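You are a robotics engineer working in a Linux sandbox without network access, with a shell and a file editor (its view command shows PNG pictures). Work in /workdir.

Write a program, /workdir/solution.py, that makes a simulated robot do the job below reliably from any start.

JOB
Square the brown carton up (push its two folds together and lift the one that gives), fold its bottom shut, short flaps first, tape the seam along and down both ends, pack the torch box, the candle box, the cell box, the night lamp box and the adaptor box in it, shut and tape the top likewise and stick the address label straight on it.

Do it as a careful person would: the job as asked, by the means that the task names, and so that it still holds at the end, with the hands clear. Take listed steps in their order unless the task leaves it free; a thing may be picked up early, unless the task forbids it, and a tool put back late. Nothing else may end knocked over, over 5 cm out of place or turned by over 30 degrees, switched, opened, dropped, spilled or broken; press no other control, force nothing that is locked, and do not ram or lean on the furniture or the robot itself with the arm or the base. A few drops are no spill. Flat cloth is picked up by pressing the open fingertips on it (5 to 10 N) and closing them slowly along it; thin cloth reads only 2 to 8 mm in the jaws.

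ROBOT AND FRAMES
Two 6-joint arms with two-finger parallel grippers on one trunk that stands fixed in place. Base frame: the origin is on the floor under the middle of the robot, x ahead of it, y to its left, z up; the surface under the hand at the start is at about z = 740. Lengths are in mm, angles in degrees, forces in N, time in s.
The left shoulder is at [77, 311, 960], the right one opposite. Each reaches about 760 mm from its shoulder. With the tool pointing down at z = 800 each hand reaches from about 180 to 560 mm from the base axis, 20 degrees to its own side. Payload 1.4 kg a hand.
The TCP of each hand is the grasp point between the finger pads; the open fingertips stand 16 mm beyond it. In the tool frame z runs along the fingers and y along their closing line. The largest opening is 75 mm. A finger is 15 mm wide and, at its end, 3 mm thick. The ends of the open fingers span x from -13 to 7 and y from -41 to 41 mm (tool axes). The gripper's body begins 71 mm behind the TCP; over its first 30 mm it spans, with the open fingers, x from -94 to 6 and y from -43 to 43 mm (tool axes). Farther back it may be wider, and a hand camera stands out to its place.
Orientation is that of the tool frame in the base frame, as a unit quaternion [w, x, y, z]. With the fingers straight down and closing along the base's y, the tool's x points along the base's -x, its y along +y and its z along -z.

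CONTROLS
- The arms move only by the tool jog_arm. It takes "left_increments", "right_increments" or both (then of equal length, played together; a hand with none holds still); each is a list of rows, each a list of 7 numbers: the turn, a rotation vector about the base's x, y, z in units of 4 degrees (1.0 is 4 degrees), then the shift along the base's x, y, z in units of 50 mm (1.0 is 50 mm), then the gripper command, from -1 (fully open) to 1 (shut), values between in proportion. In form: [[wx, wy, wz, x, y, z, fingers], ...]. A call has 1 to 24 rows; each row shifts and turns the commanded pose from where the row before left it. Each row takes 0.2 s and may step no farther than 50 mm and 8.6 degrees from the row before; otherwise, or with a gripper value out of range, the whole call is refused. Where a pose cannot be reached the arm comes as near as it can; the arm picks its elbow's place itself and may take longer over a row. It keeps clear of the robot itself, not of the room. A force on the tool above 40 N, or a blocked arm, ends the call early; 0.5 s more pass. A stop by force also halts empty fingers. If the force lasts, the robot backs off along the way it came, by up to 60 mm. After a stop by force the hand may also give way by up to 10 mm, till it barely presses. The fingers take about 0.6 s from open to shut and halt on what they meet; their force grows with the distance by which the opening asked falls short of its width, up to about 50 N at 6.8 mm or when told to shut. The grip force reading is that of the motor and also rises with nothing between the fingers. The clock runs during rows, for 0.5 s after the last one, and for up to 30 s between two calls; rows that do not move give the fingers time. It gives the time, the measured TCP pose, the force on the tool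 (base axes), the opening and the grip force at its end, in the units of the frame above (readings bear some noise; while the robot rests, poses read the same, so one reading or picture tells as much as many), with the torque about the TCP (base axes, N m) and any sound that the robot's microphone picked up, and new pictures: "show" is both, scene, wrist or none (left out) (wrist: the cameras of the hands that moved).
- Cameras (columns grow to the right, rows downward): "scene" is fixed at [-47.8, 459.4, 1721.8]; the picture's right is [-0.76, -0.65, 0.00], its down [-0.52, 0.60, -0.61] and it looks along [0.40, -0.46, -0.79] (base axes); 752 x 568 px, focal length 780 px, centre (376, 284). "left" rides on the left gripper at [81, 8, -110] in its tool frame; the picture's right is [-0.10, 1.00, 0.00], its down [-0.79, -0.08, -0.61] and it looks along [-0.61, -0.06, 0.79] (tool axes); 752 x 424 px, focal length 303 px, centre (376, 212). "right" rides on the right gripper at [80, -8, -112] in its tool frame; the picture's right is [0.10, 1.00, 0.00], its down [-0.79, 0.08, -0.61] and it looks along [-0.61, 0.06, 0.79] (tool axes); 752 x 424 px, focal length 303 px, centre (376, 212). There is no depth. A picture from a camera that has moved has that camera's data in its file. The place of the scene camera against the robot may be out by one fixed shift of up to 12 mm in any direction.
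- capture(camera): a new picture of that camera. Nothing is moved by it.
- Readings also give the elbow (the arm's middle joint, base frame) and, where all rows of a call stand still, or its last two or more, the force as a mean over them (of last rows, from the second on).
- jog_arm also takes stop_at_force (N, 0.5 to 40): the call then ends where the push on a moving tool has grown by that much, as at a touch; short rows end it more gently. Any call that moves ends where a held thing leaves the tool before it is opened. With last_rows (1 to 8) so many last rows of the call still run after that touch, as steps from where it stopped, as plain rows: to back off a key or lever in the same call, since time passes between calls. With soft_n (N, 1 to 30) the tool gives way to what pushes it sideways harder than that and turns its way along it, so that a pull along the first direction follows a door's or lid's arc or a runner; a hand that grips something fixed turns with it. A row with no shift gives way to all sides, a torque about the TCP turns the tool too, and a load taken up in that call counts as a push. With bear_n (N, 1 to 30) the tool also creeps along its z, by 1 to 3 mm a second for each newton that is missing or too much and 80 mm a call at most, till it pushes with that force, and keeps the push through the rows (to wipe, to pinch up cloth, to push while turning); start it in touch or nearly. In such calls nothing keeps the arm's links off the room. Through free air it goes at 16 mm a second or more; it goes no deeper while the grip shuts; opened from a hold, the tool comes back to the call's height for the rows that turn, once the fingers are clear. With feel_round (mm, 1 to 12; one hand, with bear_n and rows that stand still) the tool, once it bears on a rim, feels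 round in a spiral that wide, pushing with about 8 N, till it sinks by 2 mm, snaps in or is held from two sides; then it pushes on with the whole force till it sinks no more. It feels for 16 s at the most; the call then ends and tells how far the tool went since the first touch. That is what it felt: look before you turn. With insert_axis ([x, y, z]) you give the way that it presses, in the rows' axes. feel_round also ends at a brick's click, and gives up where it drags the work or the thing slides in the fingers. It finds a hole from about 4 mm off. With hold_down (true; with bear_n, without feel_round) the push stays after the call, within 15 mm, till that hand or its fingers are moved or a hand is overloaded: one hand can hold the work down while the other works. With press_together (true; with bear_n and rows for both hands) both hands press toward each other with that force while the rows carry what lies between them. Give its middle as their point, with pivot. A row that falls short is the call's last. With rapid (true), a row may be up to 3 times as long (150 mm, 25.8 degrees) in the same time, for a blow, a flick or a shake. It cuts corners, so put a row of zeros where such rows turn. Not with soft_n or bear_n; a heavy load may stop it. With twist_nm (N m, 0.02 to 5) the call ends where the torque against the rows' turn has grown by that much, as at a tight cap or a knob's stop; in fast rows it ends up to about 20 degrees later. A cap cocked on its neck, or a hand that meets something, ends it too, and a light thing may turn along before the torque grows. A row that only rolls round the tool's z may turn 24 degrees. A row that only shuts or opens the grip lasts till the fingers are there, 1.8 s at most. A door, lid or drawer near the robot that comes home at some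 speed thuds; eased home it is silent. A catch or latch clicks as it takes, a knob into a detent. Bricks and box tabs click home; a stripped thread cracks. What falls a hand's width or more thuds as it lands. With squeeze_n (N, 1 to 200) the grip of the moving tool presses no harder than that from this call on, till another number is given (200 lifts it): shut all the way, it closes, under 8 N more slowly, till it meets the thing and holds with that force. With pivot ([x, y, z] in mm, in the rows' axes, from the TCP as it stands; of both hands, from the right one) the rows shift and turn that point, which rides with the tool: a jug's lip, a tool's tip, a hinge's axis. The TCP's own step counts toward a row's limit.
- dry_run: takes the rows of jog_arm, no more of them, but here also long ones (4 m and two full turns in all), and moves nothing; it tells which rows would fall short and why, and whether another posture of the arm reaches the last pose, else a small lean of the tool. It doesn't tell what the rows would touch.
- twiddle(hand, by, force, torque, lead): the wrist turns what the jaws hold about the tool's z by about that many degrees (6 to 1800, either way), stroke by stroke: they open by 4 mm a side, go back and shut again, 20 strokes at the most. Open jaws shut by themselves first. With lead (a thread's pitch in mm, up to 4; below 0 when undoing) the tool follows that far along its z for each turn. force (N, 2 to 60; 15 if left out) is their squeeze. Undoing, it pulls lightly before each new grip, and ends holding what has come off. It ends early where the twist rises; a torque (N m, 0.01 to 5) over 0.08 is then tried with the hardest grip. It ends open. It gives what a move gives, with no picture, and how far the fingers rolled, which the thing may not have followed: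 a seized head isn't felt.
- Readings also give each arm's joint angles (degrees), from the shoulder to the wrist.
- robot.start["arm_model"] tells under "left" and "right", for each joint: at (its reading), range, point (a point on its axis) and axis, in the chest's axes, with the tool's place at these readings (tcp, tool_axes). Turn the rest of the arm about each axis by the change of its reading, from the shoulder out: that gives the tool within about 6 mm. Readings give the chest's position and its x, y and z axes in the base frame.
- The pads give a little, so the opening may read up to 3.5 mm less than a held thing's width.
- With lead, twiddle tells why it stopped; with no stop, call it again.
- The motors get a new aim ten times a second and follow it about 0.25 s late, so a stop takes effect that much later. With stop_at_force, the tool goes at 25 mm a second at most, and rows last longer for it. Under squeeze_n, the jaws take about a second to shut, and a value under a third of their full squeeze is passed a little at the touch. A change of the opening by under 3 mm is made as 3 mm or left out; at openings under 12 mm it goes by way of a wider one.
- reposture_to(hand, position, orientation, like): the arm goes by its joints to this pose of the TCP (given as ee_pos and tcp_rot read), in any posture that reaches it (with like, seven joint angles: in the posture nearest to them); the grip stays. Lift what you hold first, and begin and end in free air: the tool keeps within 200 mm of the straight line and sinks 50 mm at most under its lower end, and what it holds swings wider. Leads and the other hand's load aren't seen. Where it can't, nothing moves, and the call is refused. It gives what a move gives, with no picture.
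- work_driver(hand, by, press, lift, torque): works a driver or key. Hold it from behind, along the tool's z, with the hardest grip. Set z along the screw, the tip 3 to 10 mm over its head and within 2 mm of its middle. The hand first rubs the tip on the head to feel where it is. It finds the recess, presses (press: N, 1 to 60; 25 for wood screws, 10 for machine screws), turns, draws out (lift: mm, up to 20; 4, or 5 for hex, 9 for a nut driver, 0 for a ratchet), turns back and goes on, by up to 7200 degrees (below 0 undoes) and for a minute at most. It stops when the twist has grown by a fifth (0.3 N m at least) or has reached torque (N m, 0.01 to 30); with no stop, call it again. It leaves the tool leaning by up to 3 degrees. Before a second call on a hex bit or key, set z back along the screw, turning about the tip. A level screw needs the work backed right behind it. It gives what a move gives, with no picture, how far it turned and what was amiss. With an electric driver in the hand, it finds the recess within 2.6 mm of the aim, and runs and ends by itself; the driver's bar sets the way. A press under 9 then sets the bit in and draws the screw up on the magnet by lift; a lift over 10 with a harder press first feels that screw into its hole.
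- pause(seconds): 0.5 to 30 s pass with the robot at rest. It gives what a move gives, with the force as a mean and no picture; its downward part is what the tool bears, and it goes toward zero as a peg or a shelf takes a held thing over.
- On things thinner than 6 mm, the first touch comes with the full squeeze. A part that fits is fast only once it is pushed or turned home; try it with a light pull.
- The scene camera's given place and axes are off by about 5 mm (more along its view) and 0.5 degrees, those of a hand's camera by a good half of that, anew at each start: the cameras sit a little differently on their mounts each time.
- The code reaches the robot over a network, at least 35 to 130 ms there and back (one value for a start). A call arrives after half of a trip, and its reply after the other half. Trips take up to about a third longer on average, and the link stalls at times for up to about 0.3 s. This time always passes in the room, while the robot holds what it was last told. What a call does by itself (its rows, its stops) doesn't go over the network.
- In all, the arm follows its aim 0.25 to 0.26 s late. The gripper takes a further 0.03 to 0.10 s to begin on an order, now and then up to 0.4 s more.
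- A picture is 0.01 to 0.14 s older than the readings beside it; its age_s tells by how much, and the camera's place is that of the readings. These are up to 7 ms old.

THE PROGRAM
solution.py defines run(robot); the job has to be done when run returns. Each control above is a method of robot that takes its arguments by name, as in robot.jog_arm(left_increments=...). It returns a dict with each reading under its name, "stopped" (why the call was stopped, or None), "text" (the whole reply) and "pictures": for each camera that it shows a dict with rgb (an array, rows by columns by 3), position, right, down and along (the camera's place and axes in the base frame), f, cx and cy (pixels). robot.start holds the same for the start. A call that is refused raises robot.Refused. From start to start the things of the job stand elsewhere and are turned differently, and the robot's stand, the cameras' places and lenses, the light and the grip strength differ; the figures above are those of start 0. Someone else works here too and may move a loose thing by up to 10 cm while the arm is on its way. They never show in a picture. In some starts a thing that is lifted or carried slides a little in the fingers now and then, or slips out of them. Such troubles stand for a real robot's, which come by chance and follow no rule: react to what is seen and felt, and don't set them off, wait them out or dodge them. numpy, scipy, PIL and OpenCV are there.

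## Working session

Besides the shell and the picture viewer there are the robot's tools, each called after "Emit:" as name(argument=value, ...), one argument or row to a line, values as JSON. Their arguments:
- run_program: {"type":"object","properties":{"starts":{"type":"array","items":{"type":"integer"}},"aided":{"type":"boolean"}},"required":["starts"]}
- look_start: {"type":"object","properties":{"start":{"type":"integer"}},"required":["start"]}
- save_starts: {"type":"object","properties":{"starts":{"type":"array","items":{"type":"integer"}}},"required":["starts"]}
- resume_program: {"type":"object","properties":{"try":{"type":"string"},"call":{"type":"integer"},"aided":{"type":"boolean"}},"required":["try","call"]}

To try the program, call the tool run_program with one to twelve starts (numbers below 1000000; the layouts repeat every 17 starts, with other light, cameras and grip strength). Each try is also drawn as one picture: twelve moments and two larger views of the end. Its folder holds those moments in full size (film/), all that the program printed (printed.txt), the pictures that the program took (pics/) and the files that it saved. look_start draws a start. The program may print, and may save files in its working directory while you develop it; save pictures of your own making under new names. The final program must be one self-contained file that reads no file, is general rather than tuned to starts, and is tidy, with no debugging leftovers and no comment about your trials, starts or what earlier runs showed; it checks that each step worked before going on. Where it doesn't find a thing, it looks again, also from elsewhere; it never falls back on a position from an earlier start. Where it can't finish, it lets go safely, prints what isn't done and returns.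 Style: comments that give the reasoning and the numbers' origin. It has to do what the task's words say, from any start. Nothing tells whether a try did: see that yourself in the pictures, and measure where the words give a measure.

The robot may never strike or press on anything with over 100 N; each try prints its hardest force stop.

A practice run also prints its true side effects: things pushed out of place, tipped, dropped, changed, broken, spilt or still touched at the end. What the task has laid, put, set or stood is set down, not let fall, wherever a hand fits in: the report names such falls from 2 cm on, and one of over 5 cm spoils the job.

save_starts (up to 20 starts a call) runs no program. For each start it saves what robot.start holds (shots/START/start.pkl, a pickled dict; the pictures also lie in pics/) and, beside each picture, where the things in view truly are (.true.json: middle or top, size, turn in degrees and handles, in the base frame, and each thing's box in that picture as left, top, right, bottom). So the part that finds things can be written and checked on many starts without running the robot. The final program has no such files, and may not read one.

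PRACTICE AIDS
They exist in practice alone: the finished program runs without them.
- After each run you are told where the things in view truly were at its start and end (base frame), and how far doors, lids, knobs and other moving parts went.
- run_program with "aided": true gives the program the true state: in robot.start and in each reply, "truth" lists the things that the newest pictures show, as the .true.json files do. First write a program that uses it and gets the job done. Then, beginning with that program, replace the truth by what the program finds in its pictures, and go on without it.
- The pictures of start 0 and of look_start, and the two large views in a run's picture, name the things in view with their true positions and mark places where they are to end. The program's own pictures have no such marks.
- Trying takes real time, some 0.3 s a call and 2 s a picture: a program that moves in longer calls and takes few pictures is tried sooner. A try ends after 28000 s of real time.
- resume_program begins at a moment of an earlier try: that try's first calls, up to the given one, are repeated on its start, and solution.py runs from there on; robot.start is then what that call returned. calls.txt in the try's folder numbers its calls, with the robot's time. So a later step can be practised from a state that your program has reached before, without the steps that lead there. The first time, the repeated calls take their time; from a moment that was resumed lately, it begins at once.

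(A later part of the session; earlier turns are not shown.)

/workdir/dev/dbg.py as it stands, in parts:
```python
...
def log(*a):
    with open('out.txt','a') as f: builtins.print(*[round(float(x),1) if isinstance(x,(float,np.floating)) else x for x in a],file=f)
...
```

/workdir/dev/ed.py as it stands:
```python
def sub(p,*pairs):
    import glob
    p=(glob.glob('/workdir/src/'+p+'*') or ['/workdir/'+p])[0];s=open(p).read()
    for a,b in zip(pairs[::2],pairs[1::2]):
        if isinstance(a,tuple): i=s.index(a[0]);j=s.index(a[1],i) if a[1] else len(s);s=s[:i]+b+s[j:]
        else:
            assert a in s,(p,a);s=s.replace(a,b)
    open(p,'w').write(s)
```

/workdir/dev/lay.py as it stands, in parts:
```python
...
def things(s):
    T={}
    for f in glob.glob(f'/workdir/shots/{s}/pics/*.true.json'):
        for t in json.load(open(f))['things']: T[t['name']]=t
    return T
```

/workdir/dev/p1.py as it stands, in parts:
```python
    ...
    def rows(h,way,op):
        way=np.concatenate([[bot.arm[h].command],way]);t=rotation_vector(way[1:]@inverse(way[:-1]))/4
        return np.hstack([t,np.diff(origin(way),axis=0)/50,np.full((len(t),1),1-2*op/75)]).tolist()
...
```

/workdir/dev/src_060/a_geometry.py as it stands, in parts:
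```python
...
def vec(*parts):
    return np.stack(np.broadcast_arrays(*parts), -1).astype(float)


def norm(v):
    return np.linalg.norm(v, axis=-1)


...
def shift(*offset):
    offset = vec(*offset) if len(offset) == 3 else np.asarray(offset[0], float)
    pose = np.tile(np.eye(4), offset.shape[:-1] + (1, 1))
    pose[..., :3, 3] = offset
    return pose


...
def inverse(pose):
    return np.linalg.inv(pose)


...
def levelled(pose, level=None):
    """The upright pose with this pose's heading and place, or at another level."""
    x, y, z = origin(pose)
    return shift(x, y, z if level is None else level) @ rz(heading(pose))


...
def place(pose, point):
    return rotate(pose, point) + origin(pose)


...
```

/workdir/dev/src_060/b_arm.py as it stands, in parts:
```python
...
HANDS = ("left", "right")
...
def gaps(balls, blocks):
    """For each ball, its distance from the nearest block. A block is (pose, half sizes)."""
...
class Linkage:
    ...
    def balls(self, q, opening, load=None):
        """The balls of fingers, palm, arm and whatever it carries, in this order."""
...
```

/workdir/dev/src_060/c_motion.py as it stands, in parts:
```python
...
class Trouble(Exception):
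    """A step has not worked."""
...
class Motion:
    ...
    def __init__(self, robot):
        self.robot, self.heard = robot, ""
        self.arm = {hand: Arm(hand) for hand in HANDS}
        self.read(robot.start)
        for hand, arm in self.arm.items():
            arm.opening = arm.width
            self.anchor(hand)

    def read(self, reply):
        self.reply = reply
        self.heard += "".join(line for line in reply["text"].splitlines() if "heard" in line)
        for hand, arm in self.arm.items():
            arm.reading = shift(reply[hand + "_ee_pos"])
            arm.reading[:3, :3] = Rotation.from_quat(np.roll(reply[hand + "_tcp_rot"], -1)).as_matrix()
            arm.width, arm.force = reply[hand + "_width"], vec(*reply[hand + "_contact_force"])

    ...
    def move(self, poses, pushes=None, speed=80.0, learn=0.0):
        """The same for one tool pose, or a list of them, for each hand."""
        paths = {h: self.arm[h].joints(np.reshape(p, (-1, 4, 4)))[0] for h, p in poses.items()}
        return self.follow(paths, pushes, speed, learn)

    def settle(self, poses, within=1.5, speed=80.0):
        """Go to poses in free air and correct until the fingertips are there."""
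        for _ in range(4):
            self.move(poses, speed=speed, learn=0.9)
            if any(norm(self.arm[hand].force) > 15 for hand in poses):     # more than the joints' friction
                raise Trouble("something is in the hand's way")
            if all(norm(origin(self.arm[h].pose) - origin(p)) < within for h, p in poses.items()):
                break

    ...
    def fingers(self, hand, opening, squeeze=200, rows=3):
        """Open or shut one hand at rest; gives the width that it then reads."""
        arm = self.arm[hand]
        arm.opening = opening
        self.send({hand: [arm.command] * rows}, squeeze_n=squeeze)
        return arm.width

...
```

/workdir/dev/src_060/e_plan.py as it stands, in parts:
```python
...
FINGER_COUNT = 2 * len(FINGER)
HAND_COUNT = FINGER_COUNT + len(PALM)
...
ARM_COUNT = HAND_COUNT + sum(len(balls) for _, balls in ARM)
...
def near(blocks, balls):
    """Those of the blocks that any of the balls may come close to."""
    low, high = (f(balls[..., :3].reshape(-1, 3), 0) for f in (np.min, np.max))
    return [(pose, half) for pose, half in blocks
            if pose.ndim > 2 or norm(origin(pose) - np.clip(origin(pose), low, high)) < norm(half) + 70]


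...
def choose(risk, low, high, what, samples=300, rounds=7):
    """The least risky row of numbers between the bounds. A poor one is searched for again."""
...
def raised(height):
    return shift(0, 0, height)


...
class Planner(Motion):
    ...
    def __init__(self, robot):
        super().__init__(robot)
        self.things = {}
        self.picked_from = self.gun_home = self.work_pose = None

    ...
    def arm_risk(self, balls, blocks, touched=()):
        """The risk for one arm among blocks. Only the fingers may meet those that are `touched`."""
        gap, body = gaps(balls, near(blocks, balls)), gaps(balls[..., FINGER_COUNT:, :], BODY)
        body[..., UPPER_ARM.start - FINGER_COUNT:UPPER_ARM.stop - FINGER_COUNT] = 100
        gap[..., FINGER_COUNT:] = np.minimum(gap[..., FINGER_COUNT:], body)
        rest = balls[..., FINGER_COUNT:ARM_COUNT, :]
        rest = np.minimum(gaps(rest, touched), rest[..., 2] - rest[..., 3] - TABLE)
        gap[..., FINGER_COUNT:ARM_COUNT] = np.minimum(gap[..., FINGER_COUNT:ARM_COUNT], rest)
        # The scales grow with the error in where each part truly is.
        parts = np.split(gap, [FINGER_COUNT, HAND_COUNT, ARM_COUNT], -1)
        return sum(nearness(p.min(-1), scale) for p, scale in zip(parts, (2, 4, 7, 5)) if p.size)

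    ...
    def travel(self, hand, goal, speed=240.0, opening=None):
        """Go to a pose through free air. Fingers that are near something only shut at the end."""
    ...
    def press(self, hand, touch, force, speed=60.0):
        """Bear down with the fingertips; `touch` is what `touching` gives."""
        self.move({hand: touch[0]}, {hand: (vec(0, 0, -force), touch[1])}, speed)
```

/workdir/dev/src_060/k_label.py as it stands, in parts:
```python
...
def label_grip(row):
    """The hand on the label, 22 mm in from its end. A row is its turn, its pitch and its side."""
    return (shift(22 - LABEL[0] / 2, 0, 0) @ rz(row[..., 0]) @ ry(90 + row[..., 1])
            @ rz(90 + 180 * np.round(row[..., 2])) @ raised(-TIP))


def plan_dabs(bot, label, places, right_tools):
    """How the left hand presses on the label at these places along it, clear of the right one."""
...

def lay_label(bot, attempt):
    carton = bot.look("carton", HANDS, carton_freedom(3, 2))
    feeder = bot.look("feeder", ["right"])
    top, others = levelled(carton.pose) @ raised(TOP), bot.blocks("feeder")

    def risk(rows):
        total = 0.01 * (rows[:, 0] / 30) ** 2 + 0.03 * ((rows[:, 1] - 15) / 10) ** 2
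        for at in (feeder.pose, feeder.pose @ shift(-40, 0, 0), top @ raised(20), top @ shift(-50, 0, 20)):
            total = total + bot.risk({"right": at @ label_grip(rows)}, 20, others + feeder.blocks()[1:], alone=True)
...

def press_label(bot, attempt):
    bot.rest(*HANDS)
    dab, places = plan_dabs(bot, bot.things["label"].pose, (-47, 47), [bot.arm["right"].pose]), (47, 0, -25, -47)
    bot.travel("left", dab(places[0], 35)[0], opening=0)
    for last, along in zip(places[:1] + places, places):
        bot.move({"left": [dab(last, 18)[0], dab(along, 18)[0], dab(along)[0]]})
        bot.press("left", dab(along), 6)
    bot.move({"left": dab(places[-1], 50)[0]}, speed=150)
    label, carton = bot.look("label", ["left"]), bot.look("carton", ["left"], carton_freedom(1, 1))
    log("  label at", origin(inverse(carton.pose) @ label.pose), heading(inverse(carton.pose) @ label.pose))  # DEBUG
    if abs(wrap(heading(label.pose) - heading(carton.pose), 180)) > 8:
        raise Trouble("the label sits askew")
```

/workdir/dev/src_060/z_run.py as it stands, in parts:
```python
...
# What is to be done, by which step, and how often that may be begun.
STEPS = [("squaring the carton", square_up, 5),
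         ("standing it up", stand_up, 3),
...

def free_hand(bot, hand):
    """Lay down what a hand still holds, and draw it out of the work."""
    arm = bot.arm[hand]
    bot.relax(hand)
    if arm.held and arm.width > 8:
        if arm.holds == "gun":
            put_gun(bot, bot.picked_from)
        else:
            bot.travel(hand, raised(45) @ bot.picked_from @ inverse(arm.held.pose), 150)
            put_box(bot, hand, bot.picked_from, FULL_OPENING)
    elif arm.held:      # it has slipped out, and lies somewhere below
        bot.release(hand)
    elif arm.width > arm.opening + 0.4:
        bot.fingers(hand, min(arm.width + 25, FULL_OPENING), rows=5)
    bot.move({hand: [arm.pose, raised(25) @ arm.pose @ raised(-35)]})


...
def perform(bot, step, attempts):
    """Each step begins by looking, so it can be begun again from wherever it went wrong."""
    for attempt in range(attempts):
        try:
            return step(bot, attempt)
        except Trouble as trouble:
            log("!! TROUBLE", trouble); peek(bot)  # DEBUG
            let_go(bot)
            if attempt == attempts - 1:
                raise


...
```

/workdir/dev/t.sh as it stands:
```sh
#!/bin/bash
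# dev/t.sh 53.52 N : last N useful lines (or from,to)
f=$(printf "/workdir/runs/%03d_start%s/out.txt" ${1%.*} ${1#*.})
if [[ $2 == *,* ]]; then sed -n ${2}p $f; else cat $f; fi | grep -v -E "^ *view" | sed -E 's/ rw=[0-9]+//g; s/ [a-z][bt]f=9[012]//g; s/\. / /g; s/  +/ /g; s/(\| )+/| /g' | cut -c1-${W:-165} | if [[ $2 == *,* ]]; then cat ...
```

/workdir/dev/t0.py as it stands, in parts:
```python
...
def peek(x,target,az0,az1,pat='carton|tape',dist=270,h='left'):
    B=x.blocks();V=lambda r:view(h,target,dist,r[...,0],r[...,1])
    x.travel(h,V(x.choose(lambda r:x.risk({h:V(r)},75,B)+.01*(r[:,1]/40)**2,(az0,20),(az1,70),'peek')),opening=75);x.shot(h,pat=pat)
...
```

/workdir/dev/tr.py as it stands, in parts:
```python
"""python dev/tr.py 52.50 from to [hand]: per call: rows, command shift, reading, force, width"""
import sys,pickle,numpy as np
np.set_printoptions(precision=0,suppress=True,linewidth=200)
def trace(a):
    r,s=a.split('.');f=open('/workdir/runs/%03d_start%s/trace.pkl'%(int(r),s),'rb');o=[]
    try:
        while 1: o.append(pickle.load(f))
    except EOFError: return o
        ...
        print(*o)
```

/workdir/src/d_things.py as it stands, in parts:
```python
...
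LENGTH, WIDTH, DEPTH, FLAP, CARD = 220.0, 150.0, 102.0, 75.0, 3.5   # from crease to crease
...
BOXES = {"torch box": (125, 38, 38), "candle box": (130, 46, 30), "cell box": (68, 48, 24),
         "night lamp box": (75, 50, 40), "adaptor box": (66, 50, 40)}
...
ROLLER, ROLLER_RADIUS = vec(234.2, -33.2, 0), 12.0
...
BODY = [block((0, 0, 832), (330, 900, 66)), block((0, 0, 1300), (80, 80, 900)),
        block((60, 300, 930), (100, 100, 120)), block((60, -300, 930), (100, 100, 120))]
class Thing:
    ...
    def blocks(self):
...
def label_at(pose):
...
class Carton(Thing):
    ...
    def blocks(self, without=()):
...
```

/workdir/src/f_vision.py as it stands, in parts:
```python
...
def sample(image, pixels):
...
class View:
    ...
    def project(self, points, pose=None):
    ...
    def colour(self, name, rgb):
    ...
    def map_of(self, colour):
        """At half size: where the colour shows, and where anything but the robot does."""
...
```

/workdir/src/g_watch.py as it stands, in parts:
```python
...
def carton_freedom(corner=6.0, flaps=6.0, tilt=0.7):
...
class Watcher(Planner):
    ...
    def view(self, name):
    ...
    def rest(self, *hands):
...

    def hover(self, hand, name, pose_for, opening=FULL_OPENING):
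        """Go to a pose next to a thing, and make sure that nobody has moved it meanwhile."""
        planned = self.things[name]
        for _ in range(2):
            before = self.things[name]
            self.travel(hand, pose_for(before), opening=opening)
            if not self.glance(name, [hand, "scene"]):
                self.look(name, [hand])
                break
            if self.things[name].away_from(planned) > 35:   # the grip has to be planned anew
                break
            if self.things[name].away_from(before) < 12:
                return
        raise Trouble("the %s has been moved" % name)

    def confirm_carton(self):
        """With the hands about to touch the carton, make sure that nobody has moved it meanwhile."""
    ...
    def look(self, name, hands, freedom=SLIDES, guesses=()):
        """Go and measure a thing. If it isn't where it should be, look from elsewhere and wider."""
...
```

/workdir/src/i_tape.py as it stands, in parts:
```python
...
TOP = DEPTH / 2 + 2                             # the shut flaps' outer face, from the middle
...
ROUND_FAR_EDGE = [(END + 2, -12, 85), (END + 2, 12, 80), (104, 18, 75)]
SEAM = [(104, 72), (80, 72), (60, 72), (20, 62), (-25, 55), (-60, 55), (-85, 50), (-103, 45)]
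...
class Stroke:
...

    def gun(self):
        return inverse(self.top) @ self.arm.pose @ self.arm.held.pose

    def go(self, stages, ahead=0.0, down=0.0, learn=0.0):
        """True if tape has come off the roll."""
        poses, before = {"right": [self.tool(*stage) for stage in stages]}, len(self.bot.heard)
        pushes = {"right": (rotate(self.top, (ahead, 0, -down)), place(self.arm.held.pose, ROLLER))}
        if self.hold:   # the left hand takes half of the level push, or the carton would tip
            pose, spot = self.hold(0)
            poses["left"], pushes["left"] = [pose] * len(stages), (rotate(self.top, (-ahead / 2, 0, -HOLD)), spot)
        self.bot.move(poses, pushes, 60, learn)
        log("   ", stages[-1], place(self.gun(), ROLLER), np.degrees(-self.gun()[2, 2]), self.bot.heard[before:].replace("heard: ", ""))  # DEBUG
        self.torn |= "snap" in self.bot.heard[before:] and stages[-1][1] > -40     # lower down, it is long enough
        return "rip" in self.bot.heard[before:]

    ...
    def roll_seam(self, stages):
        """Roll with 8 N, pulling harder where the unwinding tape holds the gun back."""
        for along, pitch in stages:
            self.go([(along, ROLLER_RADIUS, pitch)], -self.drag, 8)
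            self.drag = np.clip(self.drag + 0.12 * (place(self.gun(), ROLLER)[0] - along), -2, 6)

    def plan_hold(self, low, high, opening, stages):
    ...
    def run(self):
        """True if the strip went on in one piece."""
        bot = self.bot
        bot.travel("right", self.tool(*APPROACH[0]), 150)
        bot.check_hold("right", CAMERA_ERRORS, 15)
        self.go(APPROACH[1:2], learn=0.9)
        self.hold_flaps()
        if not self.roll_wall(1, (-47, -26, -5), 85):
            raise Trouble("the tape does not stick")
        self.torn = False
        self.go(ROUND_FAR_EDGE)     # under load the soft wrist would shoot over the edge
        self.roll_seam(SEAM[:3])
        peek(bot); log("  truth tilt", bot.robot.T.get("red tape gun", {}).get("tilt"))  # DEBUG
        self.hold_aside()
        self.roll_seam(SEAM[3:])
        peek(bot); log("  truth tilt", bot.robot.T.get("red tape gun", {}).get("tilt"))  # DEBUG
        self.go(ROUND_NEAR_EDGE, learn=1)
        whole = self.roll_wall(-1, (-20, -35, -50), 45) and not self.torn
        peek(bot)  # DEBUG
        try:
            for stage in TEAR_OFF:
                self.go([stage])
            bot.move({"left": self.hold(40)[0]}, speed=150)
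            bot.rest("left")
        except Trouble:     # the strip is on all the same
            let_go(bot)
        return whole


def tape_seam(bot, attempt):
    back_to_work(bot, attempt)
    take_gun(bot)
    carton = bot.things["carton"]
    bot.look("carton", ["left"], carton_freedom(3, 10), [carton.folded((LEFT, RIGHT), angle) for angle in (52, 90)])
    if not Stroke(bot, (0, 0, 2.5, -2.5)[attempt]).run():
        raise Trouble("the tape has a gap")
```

View /tmp/m.png

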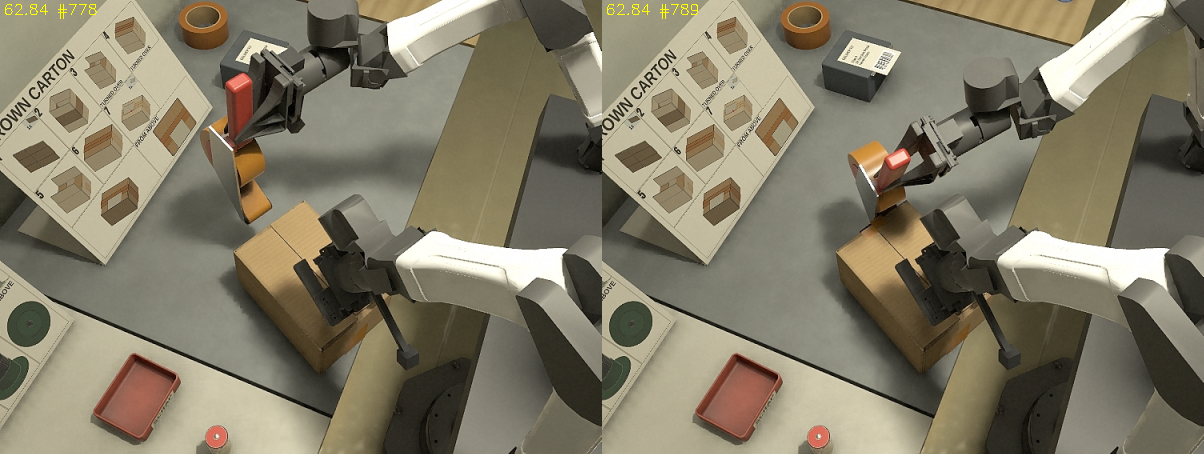

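```bash
cd /workdir; python - <<'E'
exec(open('/workdir/dev/ed.py').read())
sub('i_','''        self.go(ROUND_FAR_EDGE)     # under load the soft wrist would shoot over the edge
''','''        self.go(ROUND_FAR_EDGE)     # under load the soft wrist would shoot over the edge
        for pull in (1, 2, 3):      # held back by the tape, the roller would slip down the wall again
            if self.roller()[0] > LENGTH / 2 - 1:
                self.go(ROUND_FAR_EDGE[-1:], -pull)
''','''            self.drag = np.clip(self.drag + 0.12 * (place(self.gun(), ROLLER)[0] - along), -2, 6)
''','''            self.drag = np.clip(self.drag + 0.12 * (self.roller()[0] - along), -2, 6)
            if self.roller()[2] < -12 and along > SEAM[-1][0]:
                raise Trouble("the roller has come off the top")
''','''    def gun(self):
        return inverse(self.top) @ self.arm.pose @ self.arm.held.pose
''','''    def roller(self):
        return place(inverse(self.top) @ self.arm.pose @ self.arm.held.pose, ROLLER)
''','''place(self.gun(), ROLLER), np.degrees(-self.gun()[2, 2]),''','''self.roller(), np.degrees(-(inverse(self.top) @ self.arm.pose @ self.arm.held.pose)[2, 2]),''')
E
grep -n "self.gun()" src/*.py; awk '/^==/{st=$2} /TROUBLE|>>|^END/{print NR" "st": "$0}' runs/062_start81/out.txt | cut -c1-170; n=$(grep -n "^== 10" runs/062_start81/out.txt | head -1 | cut -d: -f1); dev/t.sh 62.81 $n,$((n+40)); python dev/tr.py 62.81 543 556 left
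```

```text
271 10: !! TROUBLE the adaptor box has been moved
282 10:   >> 549 the left forearm leant on something, up to 10 N
283 10:   >> 550 the left forearm leant on something, up to 14 N
284 10:   >> 551 the left forearm leant on something, up to 15 N
285 10:   >> 551 stopped in row 1 (left hand): the force on the tool passed its limit at 40 N (the readings are from after the stop); the commanded pose is now the measur
286 10: !! TROUBLE stopped in row 1 (left hand): the force on the tool passed its limit at 40 N (the readings are from after the stop); the commanded pose is now the meas
442 end: END all done
== 10 packing the adaptor box call 526 t=806 cpu=91
 see #529 adaptor box 0.88 [660 44 760.] -83.3 err [0 1 0.] 0.2 tilt 0
 plan reach the adaptor box [ -1 50.2 5.6 8.4 611 249 -7.7] risk 0.26
 by left 0
 see #532 adaptor box 0.88 [679 -23 760.] -80.9 err [-1 14 0.] 4.6 tilt 0
!! TROUBLE the adaptor box has been moved
 #533 [417, -15, 792] yaw 152.0 tilt 90 lw=87
 see #540 carton 0.95 [441 53 791.] -28.4 c 92.5 [ 1 -1 1 4.] err [-1 -0 -2.] | [416, -14, 792] yaw 152.0 tilt 90 ltf=2 lw=87
 see #544 adaptor box 0.89 [682 -35 760.] -84.5 err [2 2 0.] 1.0 tilt 0
 plan reach the adaptor box [-10 52.5 16.9 7.8 629.2 253.6 -15.9] risk 1.26
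 why | arm:3 | |
 by left 0
 see #547 adaptor box 0.88 [685 -36 760.] -84.6 err [4 1 0.] 0.9 tilt 0
 >> 549 the left forearm leant on something, up to 10 N
 >> 550 the left forearm leant on something, up to 14 N
 >> 551 the left forearm leant on something, up to 15 N
 >> 551 stopped in row 1 (left hand): the force on the tool passed its limit at 40 N (the readings are from after the stop); the commanded pose is now the measured o
!! TROUBLE stopped in row 1 (left hand): the force on the tool passed its limit at 40 N (the readings are from after the stop); the commanded pose is now the measure
 #554 [416, -14, 792] yaw 152.0 tilt 90 btf=3 ltf=2 lw=87
 see #561 carton 0.97 [443 52 791.] -28.3 c 92.4 [ 1 -2 0 3.] err [ 1 -1 -1.] | [416, -14, 792] yaw 152.0 tilt 90 btf=2 ltf=2 lw=87
 see #565 adaptor box 0.91 [681 -36 760.] -82.3 err [3 1 0.] 0.2 tilt 0
 plan reach the adaptor box [ 7.9 48.5 5.4 12 353.3 -84.7 -35.6] risk 1.64
 why risk150:-85 risk4:1 | |
 by right 90
 see #569 adaptor box 0.91 [678 -35 760.] 7.3 err [-0 1 0.] -0.2 tilt 0
 width 66.0
 plan pack the adaptor box [ 4.7 42 12 -8.3 -16.7 -31.2 -5.4 -25 -8.5] risk 0.53
 why wall:4 | rim:9 rim:8 | |
 see #584 adaptor box 0.86 [358 -86 760.] -27.0 err [ 0 -2 0.] -0.5 tilt 0
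 width 49.3
 held adaptor box [ 0.8 -0.9 5.2] [ 0.1 11.7 -0 ] 13.3
 see #594 adaptor box 0.82 [500 18 958.] -28.2 err [ 2 -1 -7.] 0.4 tilt 1
 see #594 adaptor box 0.84 [501 19 964.] -28.2 err [ 3 0 -1.] 0.3 tilt 1
 see #597 carton 0.97 [442 52 791.] -28.4 c 92.3 [1 0 1 3.] err [-1 -0 -1.] | [416, -14, 792] yaw 152.0 tilt 90 btf=2 ltf=2 lw=87
545 travel L 14 d 11 -60 -150 @ 673 8 814 F -2 1 1 w 71.6
548 settle L 3 d 12 -23 -28 @ 696 -14 825 F -3 2 2 w 71.6
549 settle L 3 d -17 3 -39 @ 679 -9 788 F 7 -1 2 w 71.6
550 settle L 1 d 2 -5 0 @ 681 -13 790 F -5 2 4 w 71.6
551 settle L 1 d 0 2 -6 @ 680 -12 786 F 6 -2 -2 w 71.6
552 anchor L 0 d  @ 686 -12 796 F 2 0 1 w 71.6
553 anchor L 0 d  @ 685 -13 796 F 2 0 0 w 71.6
555 free_hand L 5 d -7 26 59 @ 670 15 829 F 10 -4 0 w 71.6
556 travel L 17 d -327 335 253 @ 349 351 1102 F 1 -1 1 w 71.6
```

```bash
cd /workdir; for s in 68 69 77 82 84; do grep -B6 "has been moved" runs/062_start$s/out.txt | grep -E "see .*box|moved" | grep -v feeder | sed -E 's/\. / /g; s/  +/ /g' | cut -c1-100 | sed "s/^/$s/"; done; grep -B3 -A2 ">> 468" runs/062_start80/out.txt | cut -c1-150; python dev/tr.py 62.80 466 470 left;  dev/t.sh 62.84 168,182; python dev/tr.py 62.84 316 320
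```

```text
68 see #52 cell box 0.84 [409 167 752.] 34.8 err [3 3 0.] -0.5 tilt 0
68!! TROUBLE the cell box has been moved
68 see #200 cell box 0.86 [430 222 752.] 24.8 err [4 1 0.] 0.4 tilt 0
68!! TROUBLE the cell box has been moved
69 see #52 candle box 0.91 [293 198 755.] -8.4 err [-2 2 0.] -0.5 tilt 0
69 see #64 cell box 0.83 [403 215 752.] 18.1 err [4 2 0.] -0.1 tilt 0
69!! TROUBLE the cell box has been moved
69 see #143 night lamp box 0.81 [502 316 760.] 124.1 err [-2 2 0.] 0.9 tilt 0
69!! TROUBLE the night lamp box has been moved
77 see #372 candle box 0.91 [266 72 755.] -109.0 err [-2 -0 0.] -0.7 tilt 0
77 see #384 cell box 0.91 [355 201 752.] 59.1 err [2 2 0.] 0.3 tilt 0
77!! TROUBLE the cell box has been moved
82 see #52 candle box 0.85 [341 104 755.] -107.3 err [-2 3 0.] 0.6 tilt 0
82 see #64 cell box 0.84 [422 96 752.] -106.2 err [-1 -2 0.] -0.2 tilt 0
82!! TROUBLE the cell box has been moved
84 see #485 cell box 0.89 [726 144 752.] -30.8 err [ 6 -0 0.] 0.3 tilt 0
84 see #502 cell box 0.70 [367 -20 752.] -30.3 err [-28 25 0.] -0.1 tilt 0
84!! TROUBLE the cell box has been moved
     why | | | | | |
  by left 0
   see #465 adaptor box 0.91 [659.   6. 760.] -78.8 err [1. 2. 0.] 0.1 tilt 0
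  >> 468 the left forearm leant on something, up to 4 N
  width 52.3
  plan pack the adaptor box [  4.4  40.4  12.   -6.8 -17.  -17.   -4.3 -21.5   0.6] risk 0.56
466 settle L 3 d 8 -20 -40 @ 658 18 779 F -8 3 2 w 71.8
467 settle L 1 d -1 0 -4 @ 658 18 776 F -7 2 2 w 71.8
468 fingers L 7 d 0 0 0 @ 659 18 776 F 0 1 2 w 52.3
469 pick_box L 4 d -3 21 47 @ 645 40 795 F 10 -3 -3 w 52.3
470 travel L 21 d -110 288 0 @ 539 322 801 F 2 1 -2 w 51.9
 see #306 carton 0.96 [456 -29 866.] -40.1 c 87.3 [90 88 90 88.] err [ 1 -1 -1.] | [393, -82, 866] yaw -40.0 tilt 90 lw=87
 plan turn the carton over [-78 39.8 21 0.1 -43.7 41.9 71.2 0.4] risk 1.16
 why | finger:-1 |
 see #312 carton 0.95 [455 -26 866.] -40.9 c 87.1 [90 91 90 88.] err [-0 3 0.] | [393, -82, 866] yaw -40.0 tilt 90 lw=87
 >> 319 stopped in row 16 (left hand): the arm was blocked; the commanded pose is now the measured one
!! TROUBLE stopped in row 16 (left hand): the arm was blocked; the commanded pose is now the measured one
 #322 [451, -120, 853] yaw 58.0 tilt 87 ltf=2 lw=87
 see #330 carton 0.94 [501 -57 853.] 52.5 c 87.6 [90 87 90 89.] err [-1 1 0.] | [451, -120, 853] yaw 58.0 tilt 87 ltf=2 lw=87
 plan stand the carton [453 105.6 -23.3] risk 1.07
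 why risk10:10 | |
316 tip_over L 9 d 62 -60 53 @ 478 26 990 F -3 4 -2 w 75.0 R 9 d 83 -78 38 @ 425 -87 1019 F -8 -3 -1 w 75.0
317 tip_over L 13 d 69 -68 -54 @ 556 -39 956 F 4 3 5 w 75.0 R 13 d 80 -72 -65 @ 508 -153 972 F -6 -2 1 w 75.0
318 tip_over L 4 d 36 43 -1 @ 566 -14 933 F 8 -2 2 w 75.0 R 4 d -27 -29 -1 @ 493 -177 966 F 1 0 0 w 74.9
319 travel L 16 d -220 71 184 @ 346 57 1099 F -1 2 -3 w 75.0
320 anchor
```

```bash
cd /workdir; python - <<'E'
exec(open('/workdir/dev/ed.py').read())
sub('k_',('def lay_label(bot, attempt):','def press_label'),'''def take_label(bot, attempt):
    top = levelled(bot.look("carton", HANDS, carton_freedom(3, 2)).pose) @ raised(TOP)
    feeder, others = bot.look("feeder", ["right"]), bot.blocks("feeder")

    def risk(rows):
        total = 0.01 * (rows[:, 0] / 30) ** 2 + 0.03 * ((rows[:, 1] - 15) / 10) ** 2
        for at in (feeder.pose, feeder.pose @ shift(-40, 0, 0), top @ raised(20), top @ shift(-50, 0, 20)):
            total = total + bot.risk({"right": at @ label_grip(rows)}, 20, others + feeder.blocks()[1:], alone=True)
        return total

    grip = bot.label_grip = label_grip(choose(risk, (-60, 0, 0), (60, 35, 1), "take the label"))
    bot.rest("left")
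    bot.hover("right", "feeder", lambda thing: thing.pose @ shift(-45, 0, 0) @ grip, 30)
    label = bot.things["feeder"].pose
    bot.settle({"right": label @ shift(-28, 0, 0) @ grip})
    bot.settle({"right": label @ grip})
    bot.fingers("right", 0)
    bot.move({"right": raised(25) @ label @ grip}, speed=40)
    bot.move({"right": raised(130) @ label @ grip})
    # The label is too thin to be felt in the fingers, but the feeder is dark without it.
    if bot.shows("white", place(label, vec(*np.meshgrid(range(5, 50, 8), range(-24, 25, 8)), 0)), ["right", "scene"]) > 0.45:
        raise Trouble("the label was missed")


def lay_label(bot, attempt):
    if "label" in bot.things:
        return
    if attempt:
        bot.look("carton", ["left"], carton_freedom(3, 2))
        bot.rest("left")
    top, grip = levelled(bot.things["carton"].pose) @ raised(TOP), bot.label_grip
    bot.travel("right", top @ shift(15, 0, 95) @ grip, 150)
    bot.confirm_carton()
    bot.settle({"right": top @ shift(15, 0, 75) @ grip})
    drawn_back = top @ shift(-50, 0, 20) @ grip
    dab = plan_dabs(bot, top, [25], [top @ shift(-4, 0, 20) @ grip, drawn_back])
    try:
        bot.move({"right": [top @ shift(*step) @ grip for step in ((8, 0, 50), (0, 0, 30), (-4, 0, 20))]}, speed=40)
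        bot.travel("left", dab(25, 35)[0], opening=0)
        for force in (0, 6):
            bot.press("left", dab(25), force)
    finally:    # its far end sticks to the carton by now
        bot.things["label"] = label_at(top @ raised(2))
        bot.fingers("right", 16)
        bot.move({"right": drawn_back}, speed=30)
    peek(bot, "left", "right")  # DEBUG
    bot.move({"left": dab(25, 50)[0]}, speed=150)


''')
sub('g_','''    def hover(self, hand, name, pose_for''','''    def shows(self, colour, points, cameras):
        """The share of the points at which the cameras see this colour."""
        seen = sum(sample(view.map_of(colour), view.project(points) / 2).sum((0, 1)) for view in map(self.view, cameras))
        log("  shows", colour, "%.2f" % (seen[0] / (seen[1] + 1)), seen)  # DEBUG
        return seen[0] / (seen[1] + 1)

    def hover(self, hand, name, pose_for''')
sub('e_','self.picked_from = self.gun_home = self.work_pose = None','self.picked_from = self.gun_home = self.work_pose = self.label_grip = None',
'''        gap, body = gaps(balls, near(blocks, balls)), gaps(balls[..., FINGER_COUNT:, :], BODY)
''','''        gap, body = gaps(balls, near(blocks, balls)), gaps(balls[..., FINGER_COUNT:, :], BODY)
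        gap[..., HAND_COUNT:ARM_COUNT] -= self.elbow_room
''')
sub('c_','''        self.robot, self.heard = robot, ""
''','''        self.robot, self.heard = robot, ""
        self.elbow_room = 0.0       # the added room that plans leave round the arms
''','''            if any(norm(self.arm[hand].force) > 15''','''            if any(int(newtons) > 7 for newtons in re.findall(r"leant on .* up to (\\d+) N", self.reply["text"])):
                self.elbow_room += 10
                raise Trouble("something is in the arm's way")
            if any(norm(self.arm[hand].force) > 15''')
sub('z_',('STEPS = [','def free_hand'),'''STEPS = [("squaring the carton", square_up, 7),
         ("standing it up", stand_up, 5),
         ("folding its bottom", fold_bottom, 4),
         ("taping its bottom", tape_seam, 6),
         ("putting the gun aside", park_gun, 4),
         ("turning the carton over", turn_over, 6),
         *[("packing the " + name, partial(pack_box, name), 6) for name in BOXES],
         ("folding the top", fold_top, 4),
         ("taping the top", tape_seam, 6),
         ("putting the gun aside", park_gun, 4),
         ("putting the gun back", return_gun, 4),
         ("taking the label", take_label, 4),
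         ("laying the label on", lay_label, 3),
         ("pressing the label down", press_label, 2)]


''','''    elif arm.width > arm.opening + 0.4:''','''    elif arm.width > arm.opening + 1:       # it pinches a flap''',
'''    for attempt in range(attempts):
        try:
            return step''','''    bot.elbow_room = 0.0
    for attempt in range(attempts):
        try:
            return step''')
sub('i_','(0, 0, 2.5, -2.5)[attempt]','(0, 0, 2.5, -2.5)[attempt % 4]')
E
head -30 src/a_geometry.py; grep -n "def fill" -A14 src/*.py; cat dev/build.py | cut -c1-220; grep -n "flap was missed" -B2 src/h_carton.py; grep -h "fingers" runs/062_start69/out.txt | head -3; python dev/tr.py 62.69 0 911 | grep "carry_carton" | head -12
```

```text
import copy
from functools import partial

import cv2
import numpy as np
from scipy import ndimage, optimize
from scipy.spatial.transform import Rotation

# ---------------------------------------------------------------------------------------------
# Geometry. A pose is a 4 x 4 matrix; lengths are in mm and angles in degrees. All functions
# take stacks of their arguments too, so that many candidate moves are judged in one go.
# ---------------------------------------------------------------------------------------------


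def vec(*parts):
    return np.stack(np.broadcast_arrays(*parts), -1).astype(float)


def norm(v):
    return np.linalg.norm(v, axis=-1)


def unit(v):
    v = np.asarray(v, float)
    return v / np.maximum(norm(v), 1e-9)[..., None]


def sin(angle):
    return np.sin(np.radians(angle))

src/d_things.py:213:def fill(blocks, spacing):
src/d_things.py-214-    """Balls spread through the blocks, about `spacing` apart."""
src/d_things.py-215-    balls = []
src/d_things.py-216-    for pose, half in blocks:
src/d_things.py-217-        radius = np.clip(half.min(), 5, spacing / 2)
src/d_things.py-218-        inner = np.maximum(half - 0.7 * radius, 0) * (half > radius)
src/d_things.py-219-        grid = np.meshgrid(*[np.linspace(-i, i, int(np.ceil(2 * i / spacing)) + 1) for i in inner])
src/d_things.py-220-        balls.append(move_balls(pose, vec(*grid, radius).reshape(-1, 4)))
src/d_things.py-221-    return np.vstack(balls)
src/d_things.py-222-
src/d_things.py-223-
src/d_things.py-224-def corners(blocks):
src/d_things.py-225-    signs = vec(*np.meshgrid(*[(-1, 1)] * 3)).reshape(-1, 3)
src/d_things.py-226-    return np.concatenate([place_all(pose, signs * half) for pose, half in blocks], -2)
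src/d_things.py-227-
"""python dev/build.py final | debug [--to K] [--tries N] [--resume RUN K] [extra.py]"""
import sys,glob,re,base64,pickle
A=sys.argv[1:];src=''.join(open(f).read() for f in sorted(glob.glob('/workdir/src/[a-z]_*.py')))
def opt(k,d): return A[A.index(k)+1] if k in A else d
if A[0]=='final': src=''.join(l for l in src.splitlines(True) if '# DEBUG' not in l)
else:
    S=None;first=0
    if '--resume' in A:
        run,first=A[A.index('--resume')+1:][:2];b=open(f'/workdir/runs/{run}/state_{first}.pkl','rb').read();S=base64.b64encode(b);print('resume at call',pickle.loads(b)['n'])
    src+='\n'+open('/workdir/dev/dbg.py').read()+f"\ndef run(robot): debug_run(robot,{first},{opt('--to',99)},{S!r},{opt('--tries',9)})\n"
    for a in A:
        if a.endswith('.py'): src+=open('/workdir/dev/'+a).read()
compile(src,'s','exec');open('/workdir/solution.py','w').write(src)
338-    bot.settle({hand: carton.pose @ pinch(side, row, 0, row[4])}, 3)
339-    if bot.fingers(hand, 0) < 0.5:
340:        raise Trouble("the flap was missed")
```

```bash
cd /workdir; python - <<'E'
exec(open('/workdir/dev/ed.py').read())
sub('z_','''    elif arm.width > arm.opening + 1:       # it pinches a flap''','''    elif arm.width > arm.opening + 0.4 and arm.holds != "label":    # it pinches a flap''')
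sub('k_','''        raise Trouble("the label was missed")
''','''        raise Trouble("the label was missed")
    bot.arm["right"].holds = "label"
''','''        bot.things["label"] = label_at(top @ raised(2))
        bot.fingers''','''        bot.things["label"], bot.arm["right"].holds = label_at(top @ raised(2)), None
        bot.fingers''')
sub('a_','import copy\n','import copy\nimport re\n')
E
sed -n '/^def debug_run/,$p' dev/dbg.py | cut -c1-200; grep -n "def restore" -A12 dev/dbg.py | cut -c1-200;  python dev/build.py debug --resume 062_start68 15
```

```text
def debug_run(robot,first=0,last=99,S=None,tries=9):
    spy=Spy(robot);t0=time.process_time();end='all done'
    if S:
        a=Motion.anchor;Motion.anchor=lambda *a:None;bot=Watcher(spy);Motion.anchor=a;restore(bot,pickle.loads(base64.b64decode(S)))
    else: bot=Watcher(spy)
    k=-1;name='survey'
    try:
        if not S:
            perform(bot,Watcher.survey,3);t=spy.T.get('brown carton')
            if t:
                c=Carton(np.eye(4),2.);P=shift(*t['centre'][:2],TABLE+CARD)@rz(t['yaw']+90)@np.array([[0,0,-1,0],[-1,0,0,0],[0,1,0,0],[0,0,0,1.]])@shift(-origin(c.wall(RIGHT)))
                spy.G=P@inverse(bot.things['carton'].pose)
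            log('gauge',origin(spy.G),heading(spy.G),*[a.offset for a in bot.arm.values()])
            for n,t in bot.things.items(): judge(bot,n,t)
        for k,(name,step,n) in list(enumerate(STEPS))[first:last]:
            log('== %d %s call %d t=%.0f cpu=%.0f'%(k,name,spy.n,spy.t,time.process_time()-t0));pickle.dump(state(bot),open('state_%d.pkl'%k,'wb'))
            perform(bot,step,min(n,tries))
        pickle.dump(state(bot),open('state_%d.pkl'%(k+1),'wb'));log('== end call %d t=%.0f cpu=%.0f'%(spy.n,spy.t,time.process_time()-t0))
        bot.rest(*HANDS)
    except (Trouble,robot.Refused) as e: end='%d %s: %s'%(k,name,e)
    except Exception: end=traceback.format_exc()[-900:]
    peek(bot);log('END',end)
47:def restore(bot,S):
48-    def th(t):
49-        if t is None: return None
50-        o=object.__new__(Gun if len(t[1]['rims']) else globals()[t[0]]);vars(o).update(t[1]);return o
51-    bot.things={n:th(t) for n,t in S['things'].items()};bot.things.update({n:Box(n,t.pose,2*t.parts[0][1]) for n,t in bot.things.items() if n in BOXES});vars(bot).update(S['rest']);bot.robot.G=S['G
52-    for n,c in S['cams'].items(): vars(bot.cameras[n]).update(c)
53-    for h,a in S['arms'].items(): vars(bot.arm[h]).update(a,held=th(a['held']))
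54-def explain(risk,row):
55-    g=globals();old=g['nearness'];o=[]
56-    def spy(gap,scale):
57-        v=old(gap,scale)
58-        if np.max(v)>.22:
59-            n=sys._getframe(1).f_code.co_name
resume at call 848
```

Emit:
resume_program(
  try="062_start68",
  call=848,
  aided=true,
)

```text
start 68: the program ran to its end; ended at 1321 s after 61 calls; force stops 0; side effects: none; picture: runs/063_start68/film.png
truly, at the start (base frame, mm): brown carton middle [357.0, -87.0, 742.0], turned -98.0 degrees; torch box middle [278.0, 232.0, 759.0], turned 166.0 degrees; brown carton inside top [313.0, -81.0, 818.0], turned -98.0 degrees; candle box middle [258.0, 123.0, 755.0], turned 158.0 degrees; cell box middle [394.0, 113.0, 752.0], turned -142.0 degrees; night lamp box middle [498.0, 177.0, 760.0], turned 177.0 degrees; adaptor box middle [508.0, 80.0, 760.0], turned -115.0 degrees; address label middle [618.0, -350.0, 815.0], turned -74.0 degrees; brown carton back bottom flap middle [249.0, -224.0, 751.0], turned to 0.0 degrees (shut 90.0, open 0.0); brown carton back wall middle [337.0, -236.0, 751.0], turned to 178.0 degrees (shut 90.0, open 0.0); brown carton front bottom flap middle [269.0, -76.0, 742.0], turned to 0.0 degrees (shut 90.0, open 0.0); brown carton left bottom flap middle [277.0, -41.0, 748.0], turned to 0.0 degrees (shut 90.0, open 0.0); brown carton left wall middle [361.0, -52.0, 748.0], turned to 2.0 degrees (shut 90.0, open 0.0); brown carton right bottom flap middle [248.0, -260.0, 744.0], turned to -0.0 degrees (shut 90.0, open 0.0); brown carton right wall middle [333.0, -271.0, 744.0], turned to 2.0 degrees (shut 90.0, open 0.0); brown carton back top flap middle [425.0, -247.0, 751.0], turned to 0.0 degrees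 (shut 90.0, open 0.0)
truly, at the end (base frame, mm): brown carton middle [408.0, -15.0, 792.0], turned 157.0 degrees; address label middle [442.0, 63.0, 845.0], turned -111.0 degrees; lantern hood middle [405.0, 580.0, 874.0], turned -90.0 degrees; leaking battery middle [325.0, 430.0, 771.0], turned -90.0 degrees; red tape gun middle [395.0, -435.0, 769.0], turned -3.0 degrees; lantern globe middle [405.0, 580.0, 834.0], turned -90.0 degrees; brown carton right top flap middle [368.0, 87.0, 839.0], turned to 90.9 degrees (shut 90.0, open 0.0); reflector middle [405.0, 580.0, 820.0], turned -90.0 degrees; lamp unit middle [405.0, 580.0, 821.0], turned -90.0 degrees; brown carton back top flap middle [447.0, 94.0, 843.0], turned to 90.3 degrees (shut 90.0, open 0.0); scrap tray middle [475.0, 415.0, 755.0], turned -93.0 degrees; screw collar middle [405.0, 580.0, 797.0], turned -90.0 degrees; brown carton right wall middle [332.0, 101.0, 792.0], turned to 87.4 degrees (shut 90.0, open 0.0); brown carton back wall middle [462.0, 129.0, 792.0], turned to 92.6 degrees (shut 90.0, open 0.0); lantern base middle [405.0, 580.0, 766.0], turned -90.0 degrees; brown carton front top flap middle [423.0, 20.0, 843.0], turned to 90.2 degrees (shut 90.0, open 0.0)
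truly, parts that move: brown carton back bottom flap turns from 90 (shut) to 0 (open) degrees: 0 at the start, -12.2 to 90.4 on the way, 90 at the end; brown carton back wall turns from 90 (shut) to 0 (open) degrees: 178 at the start, 45.9 to 178 on the way, 92.6 at the end; brown carton front bottom flap turns from 90 (shut) to 0 (open) degrees: 0 at the start, -8.2 to 90.3 on the way, 90 at the end; brown carton left bottom flap turns from 90 (shut) to 0 (open) degrees: 0 at the start, -0.3 to 149.7 on the way, 89.7 at the end; brown carton left wall turns from 90 (shut) to 0 (open) degrees: 2 at the start, 2 to 99.2 on the way, 87.4 at the end; brown carton right bottom flap turns from 90 (shut) to 0 (open) degrees: -0 at the start, -1.3 to 147.6 on the way, 89.7 at the end; brown carton right wall turns from 90 (shut) to 0 (open) degrees: 2 at the start, 2 to 134.1 on the way, 87.4 at the end; brown carton back top flap turns from 90 (shut) to 0 (open) degrees: 0 at the start, -1.8 to 90.4 on the way, 90.3 at the end
```

```bash
cd /workdir; dev/t.sh 63.68 24; python dev/build.py debug; cp -r src dev/src_063; df -h /workdir | tail -1; du -sh runs
```

```text
== 15 taking the label call 848 t=1237 cpu=0
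 see #853 carton 0.96 [438 53 791.] -23.4 c 92.7 [90 89 90 89.] err [ 0 1 -2.] | [409, -15, 792] yaw 157.0 tilt 90 lw=87
 see #856 feeder 0.73 [ 616 -361 815.] 15.4 err [-6 -8 0.] -0.9 tilt 0
 plan take the label [ 4.1 23.8 1 ] risk 0.33
 see #860 feeder 0.81 [ 607 -363 815.] 15.1 err [-14 -10 0.] -1.3 tilt 0
 shows white 0.00 [ 0 54.2]
== 16 laying the label on call 873 t=1264 cpu=2
 see #877 carton 0.92 [437 55 791.] -23.1 c 93.0 [90 89 90 89.] err [0 2 0.] | [409, -15, 792] yaw 157.0 tilt 90 lw=87
 plan press the label on [ 0.3 15.3 85.8] risk 0.04
 #888 [409, -15, 792] yaw 157.0 tilt 90 lw=87
== 17 pressing the label down call 889 t=1286 cpu=2
 plan press the label on [ 1.9 8.6 83 ] risk 0.10
 see #904 label 0.90 [444 60 846.] -21.0 err [1 1 1.] -0.4 tilt 0
 see #907 carton 0.94 [439 54 790.] -23.3 c 92.8 [90 89 90 89.] err [ 3 1 -2.] | [408, -15, 792] yaw 157.0 tilt 90 lw=87
 label at [ 2.2 7.5 55.7] 2.3
== end call 907 t=1317 cpu=4
 #909 [408, -15, 792] yaw 157.0 tilt 90 lw=87
END all done
/dev/vda        252G  4.6G   77G   6% /
2.3G	runs
```

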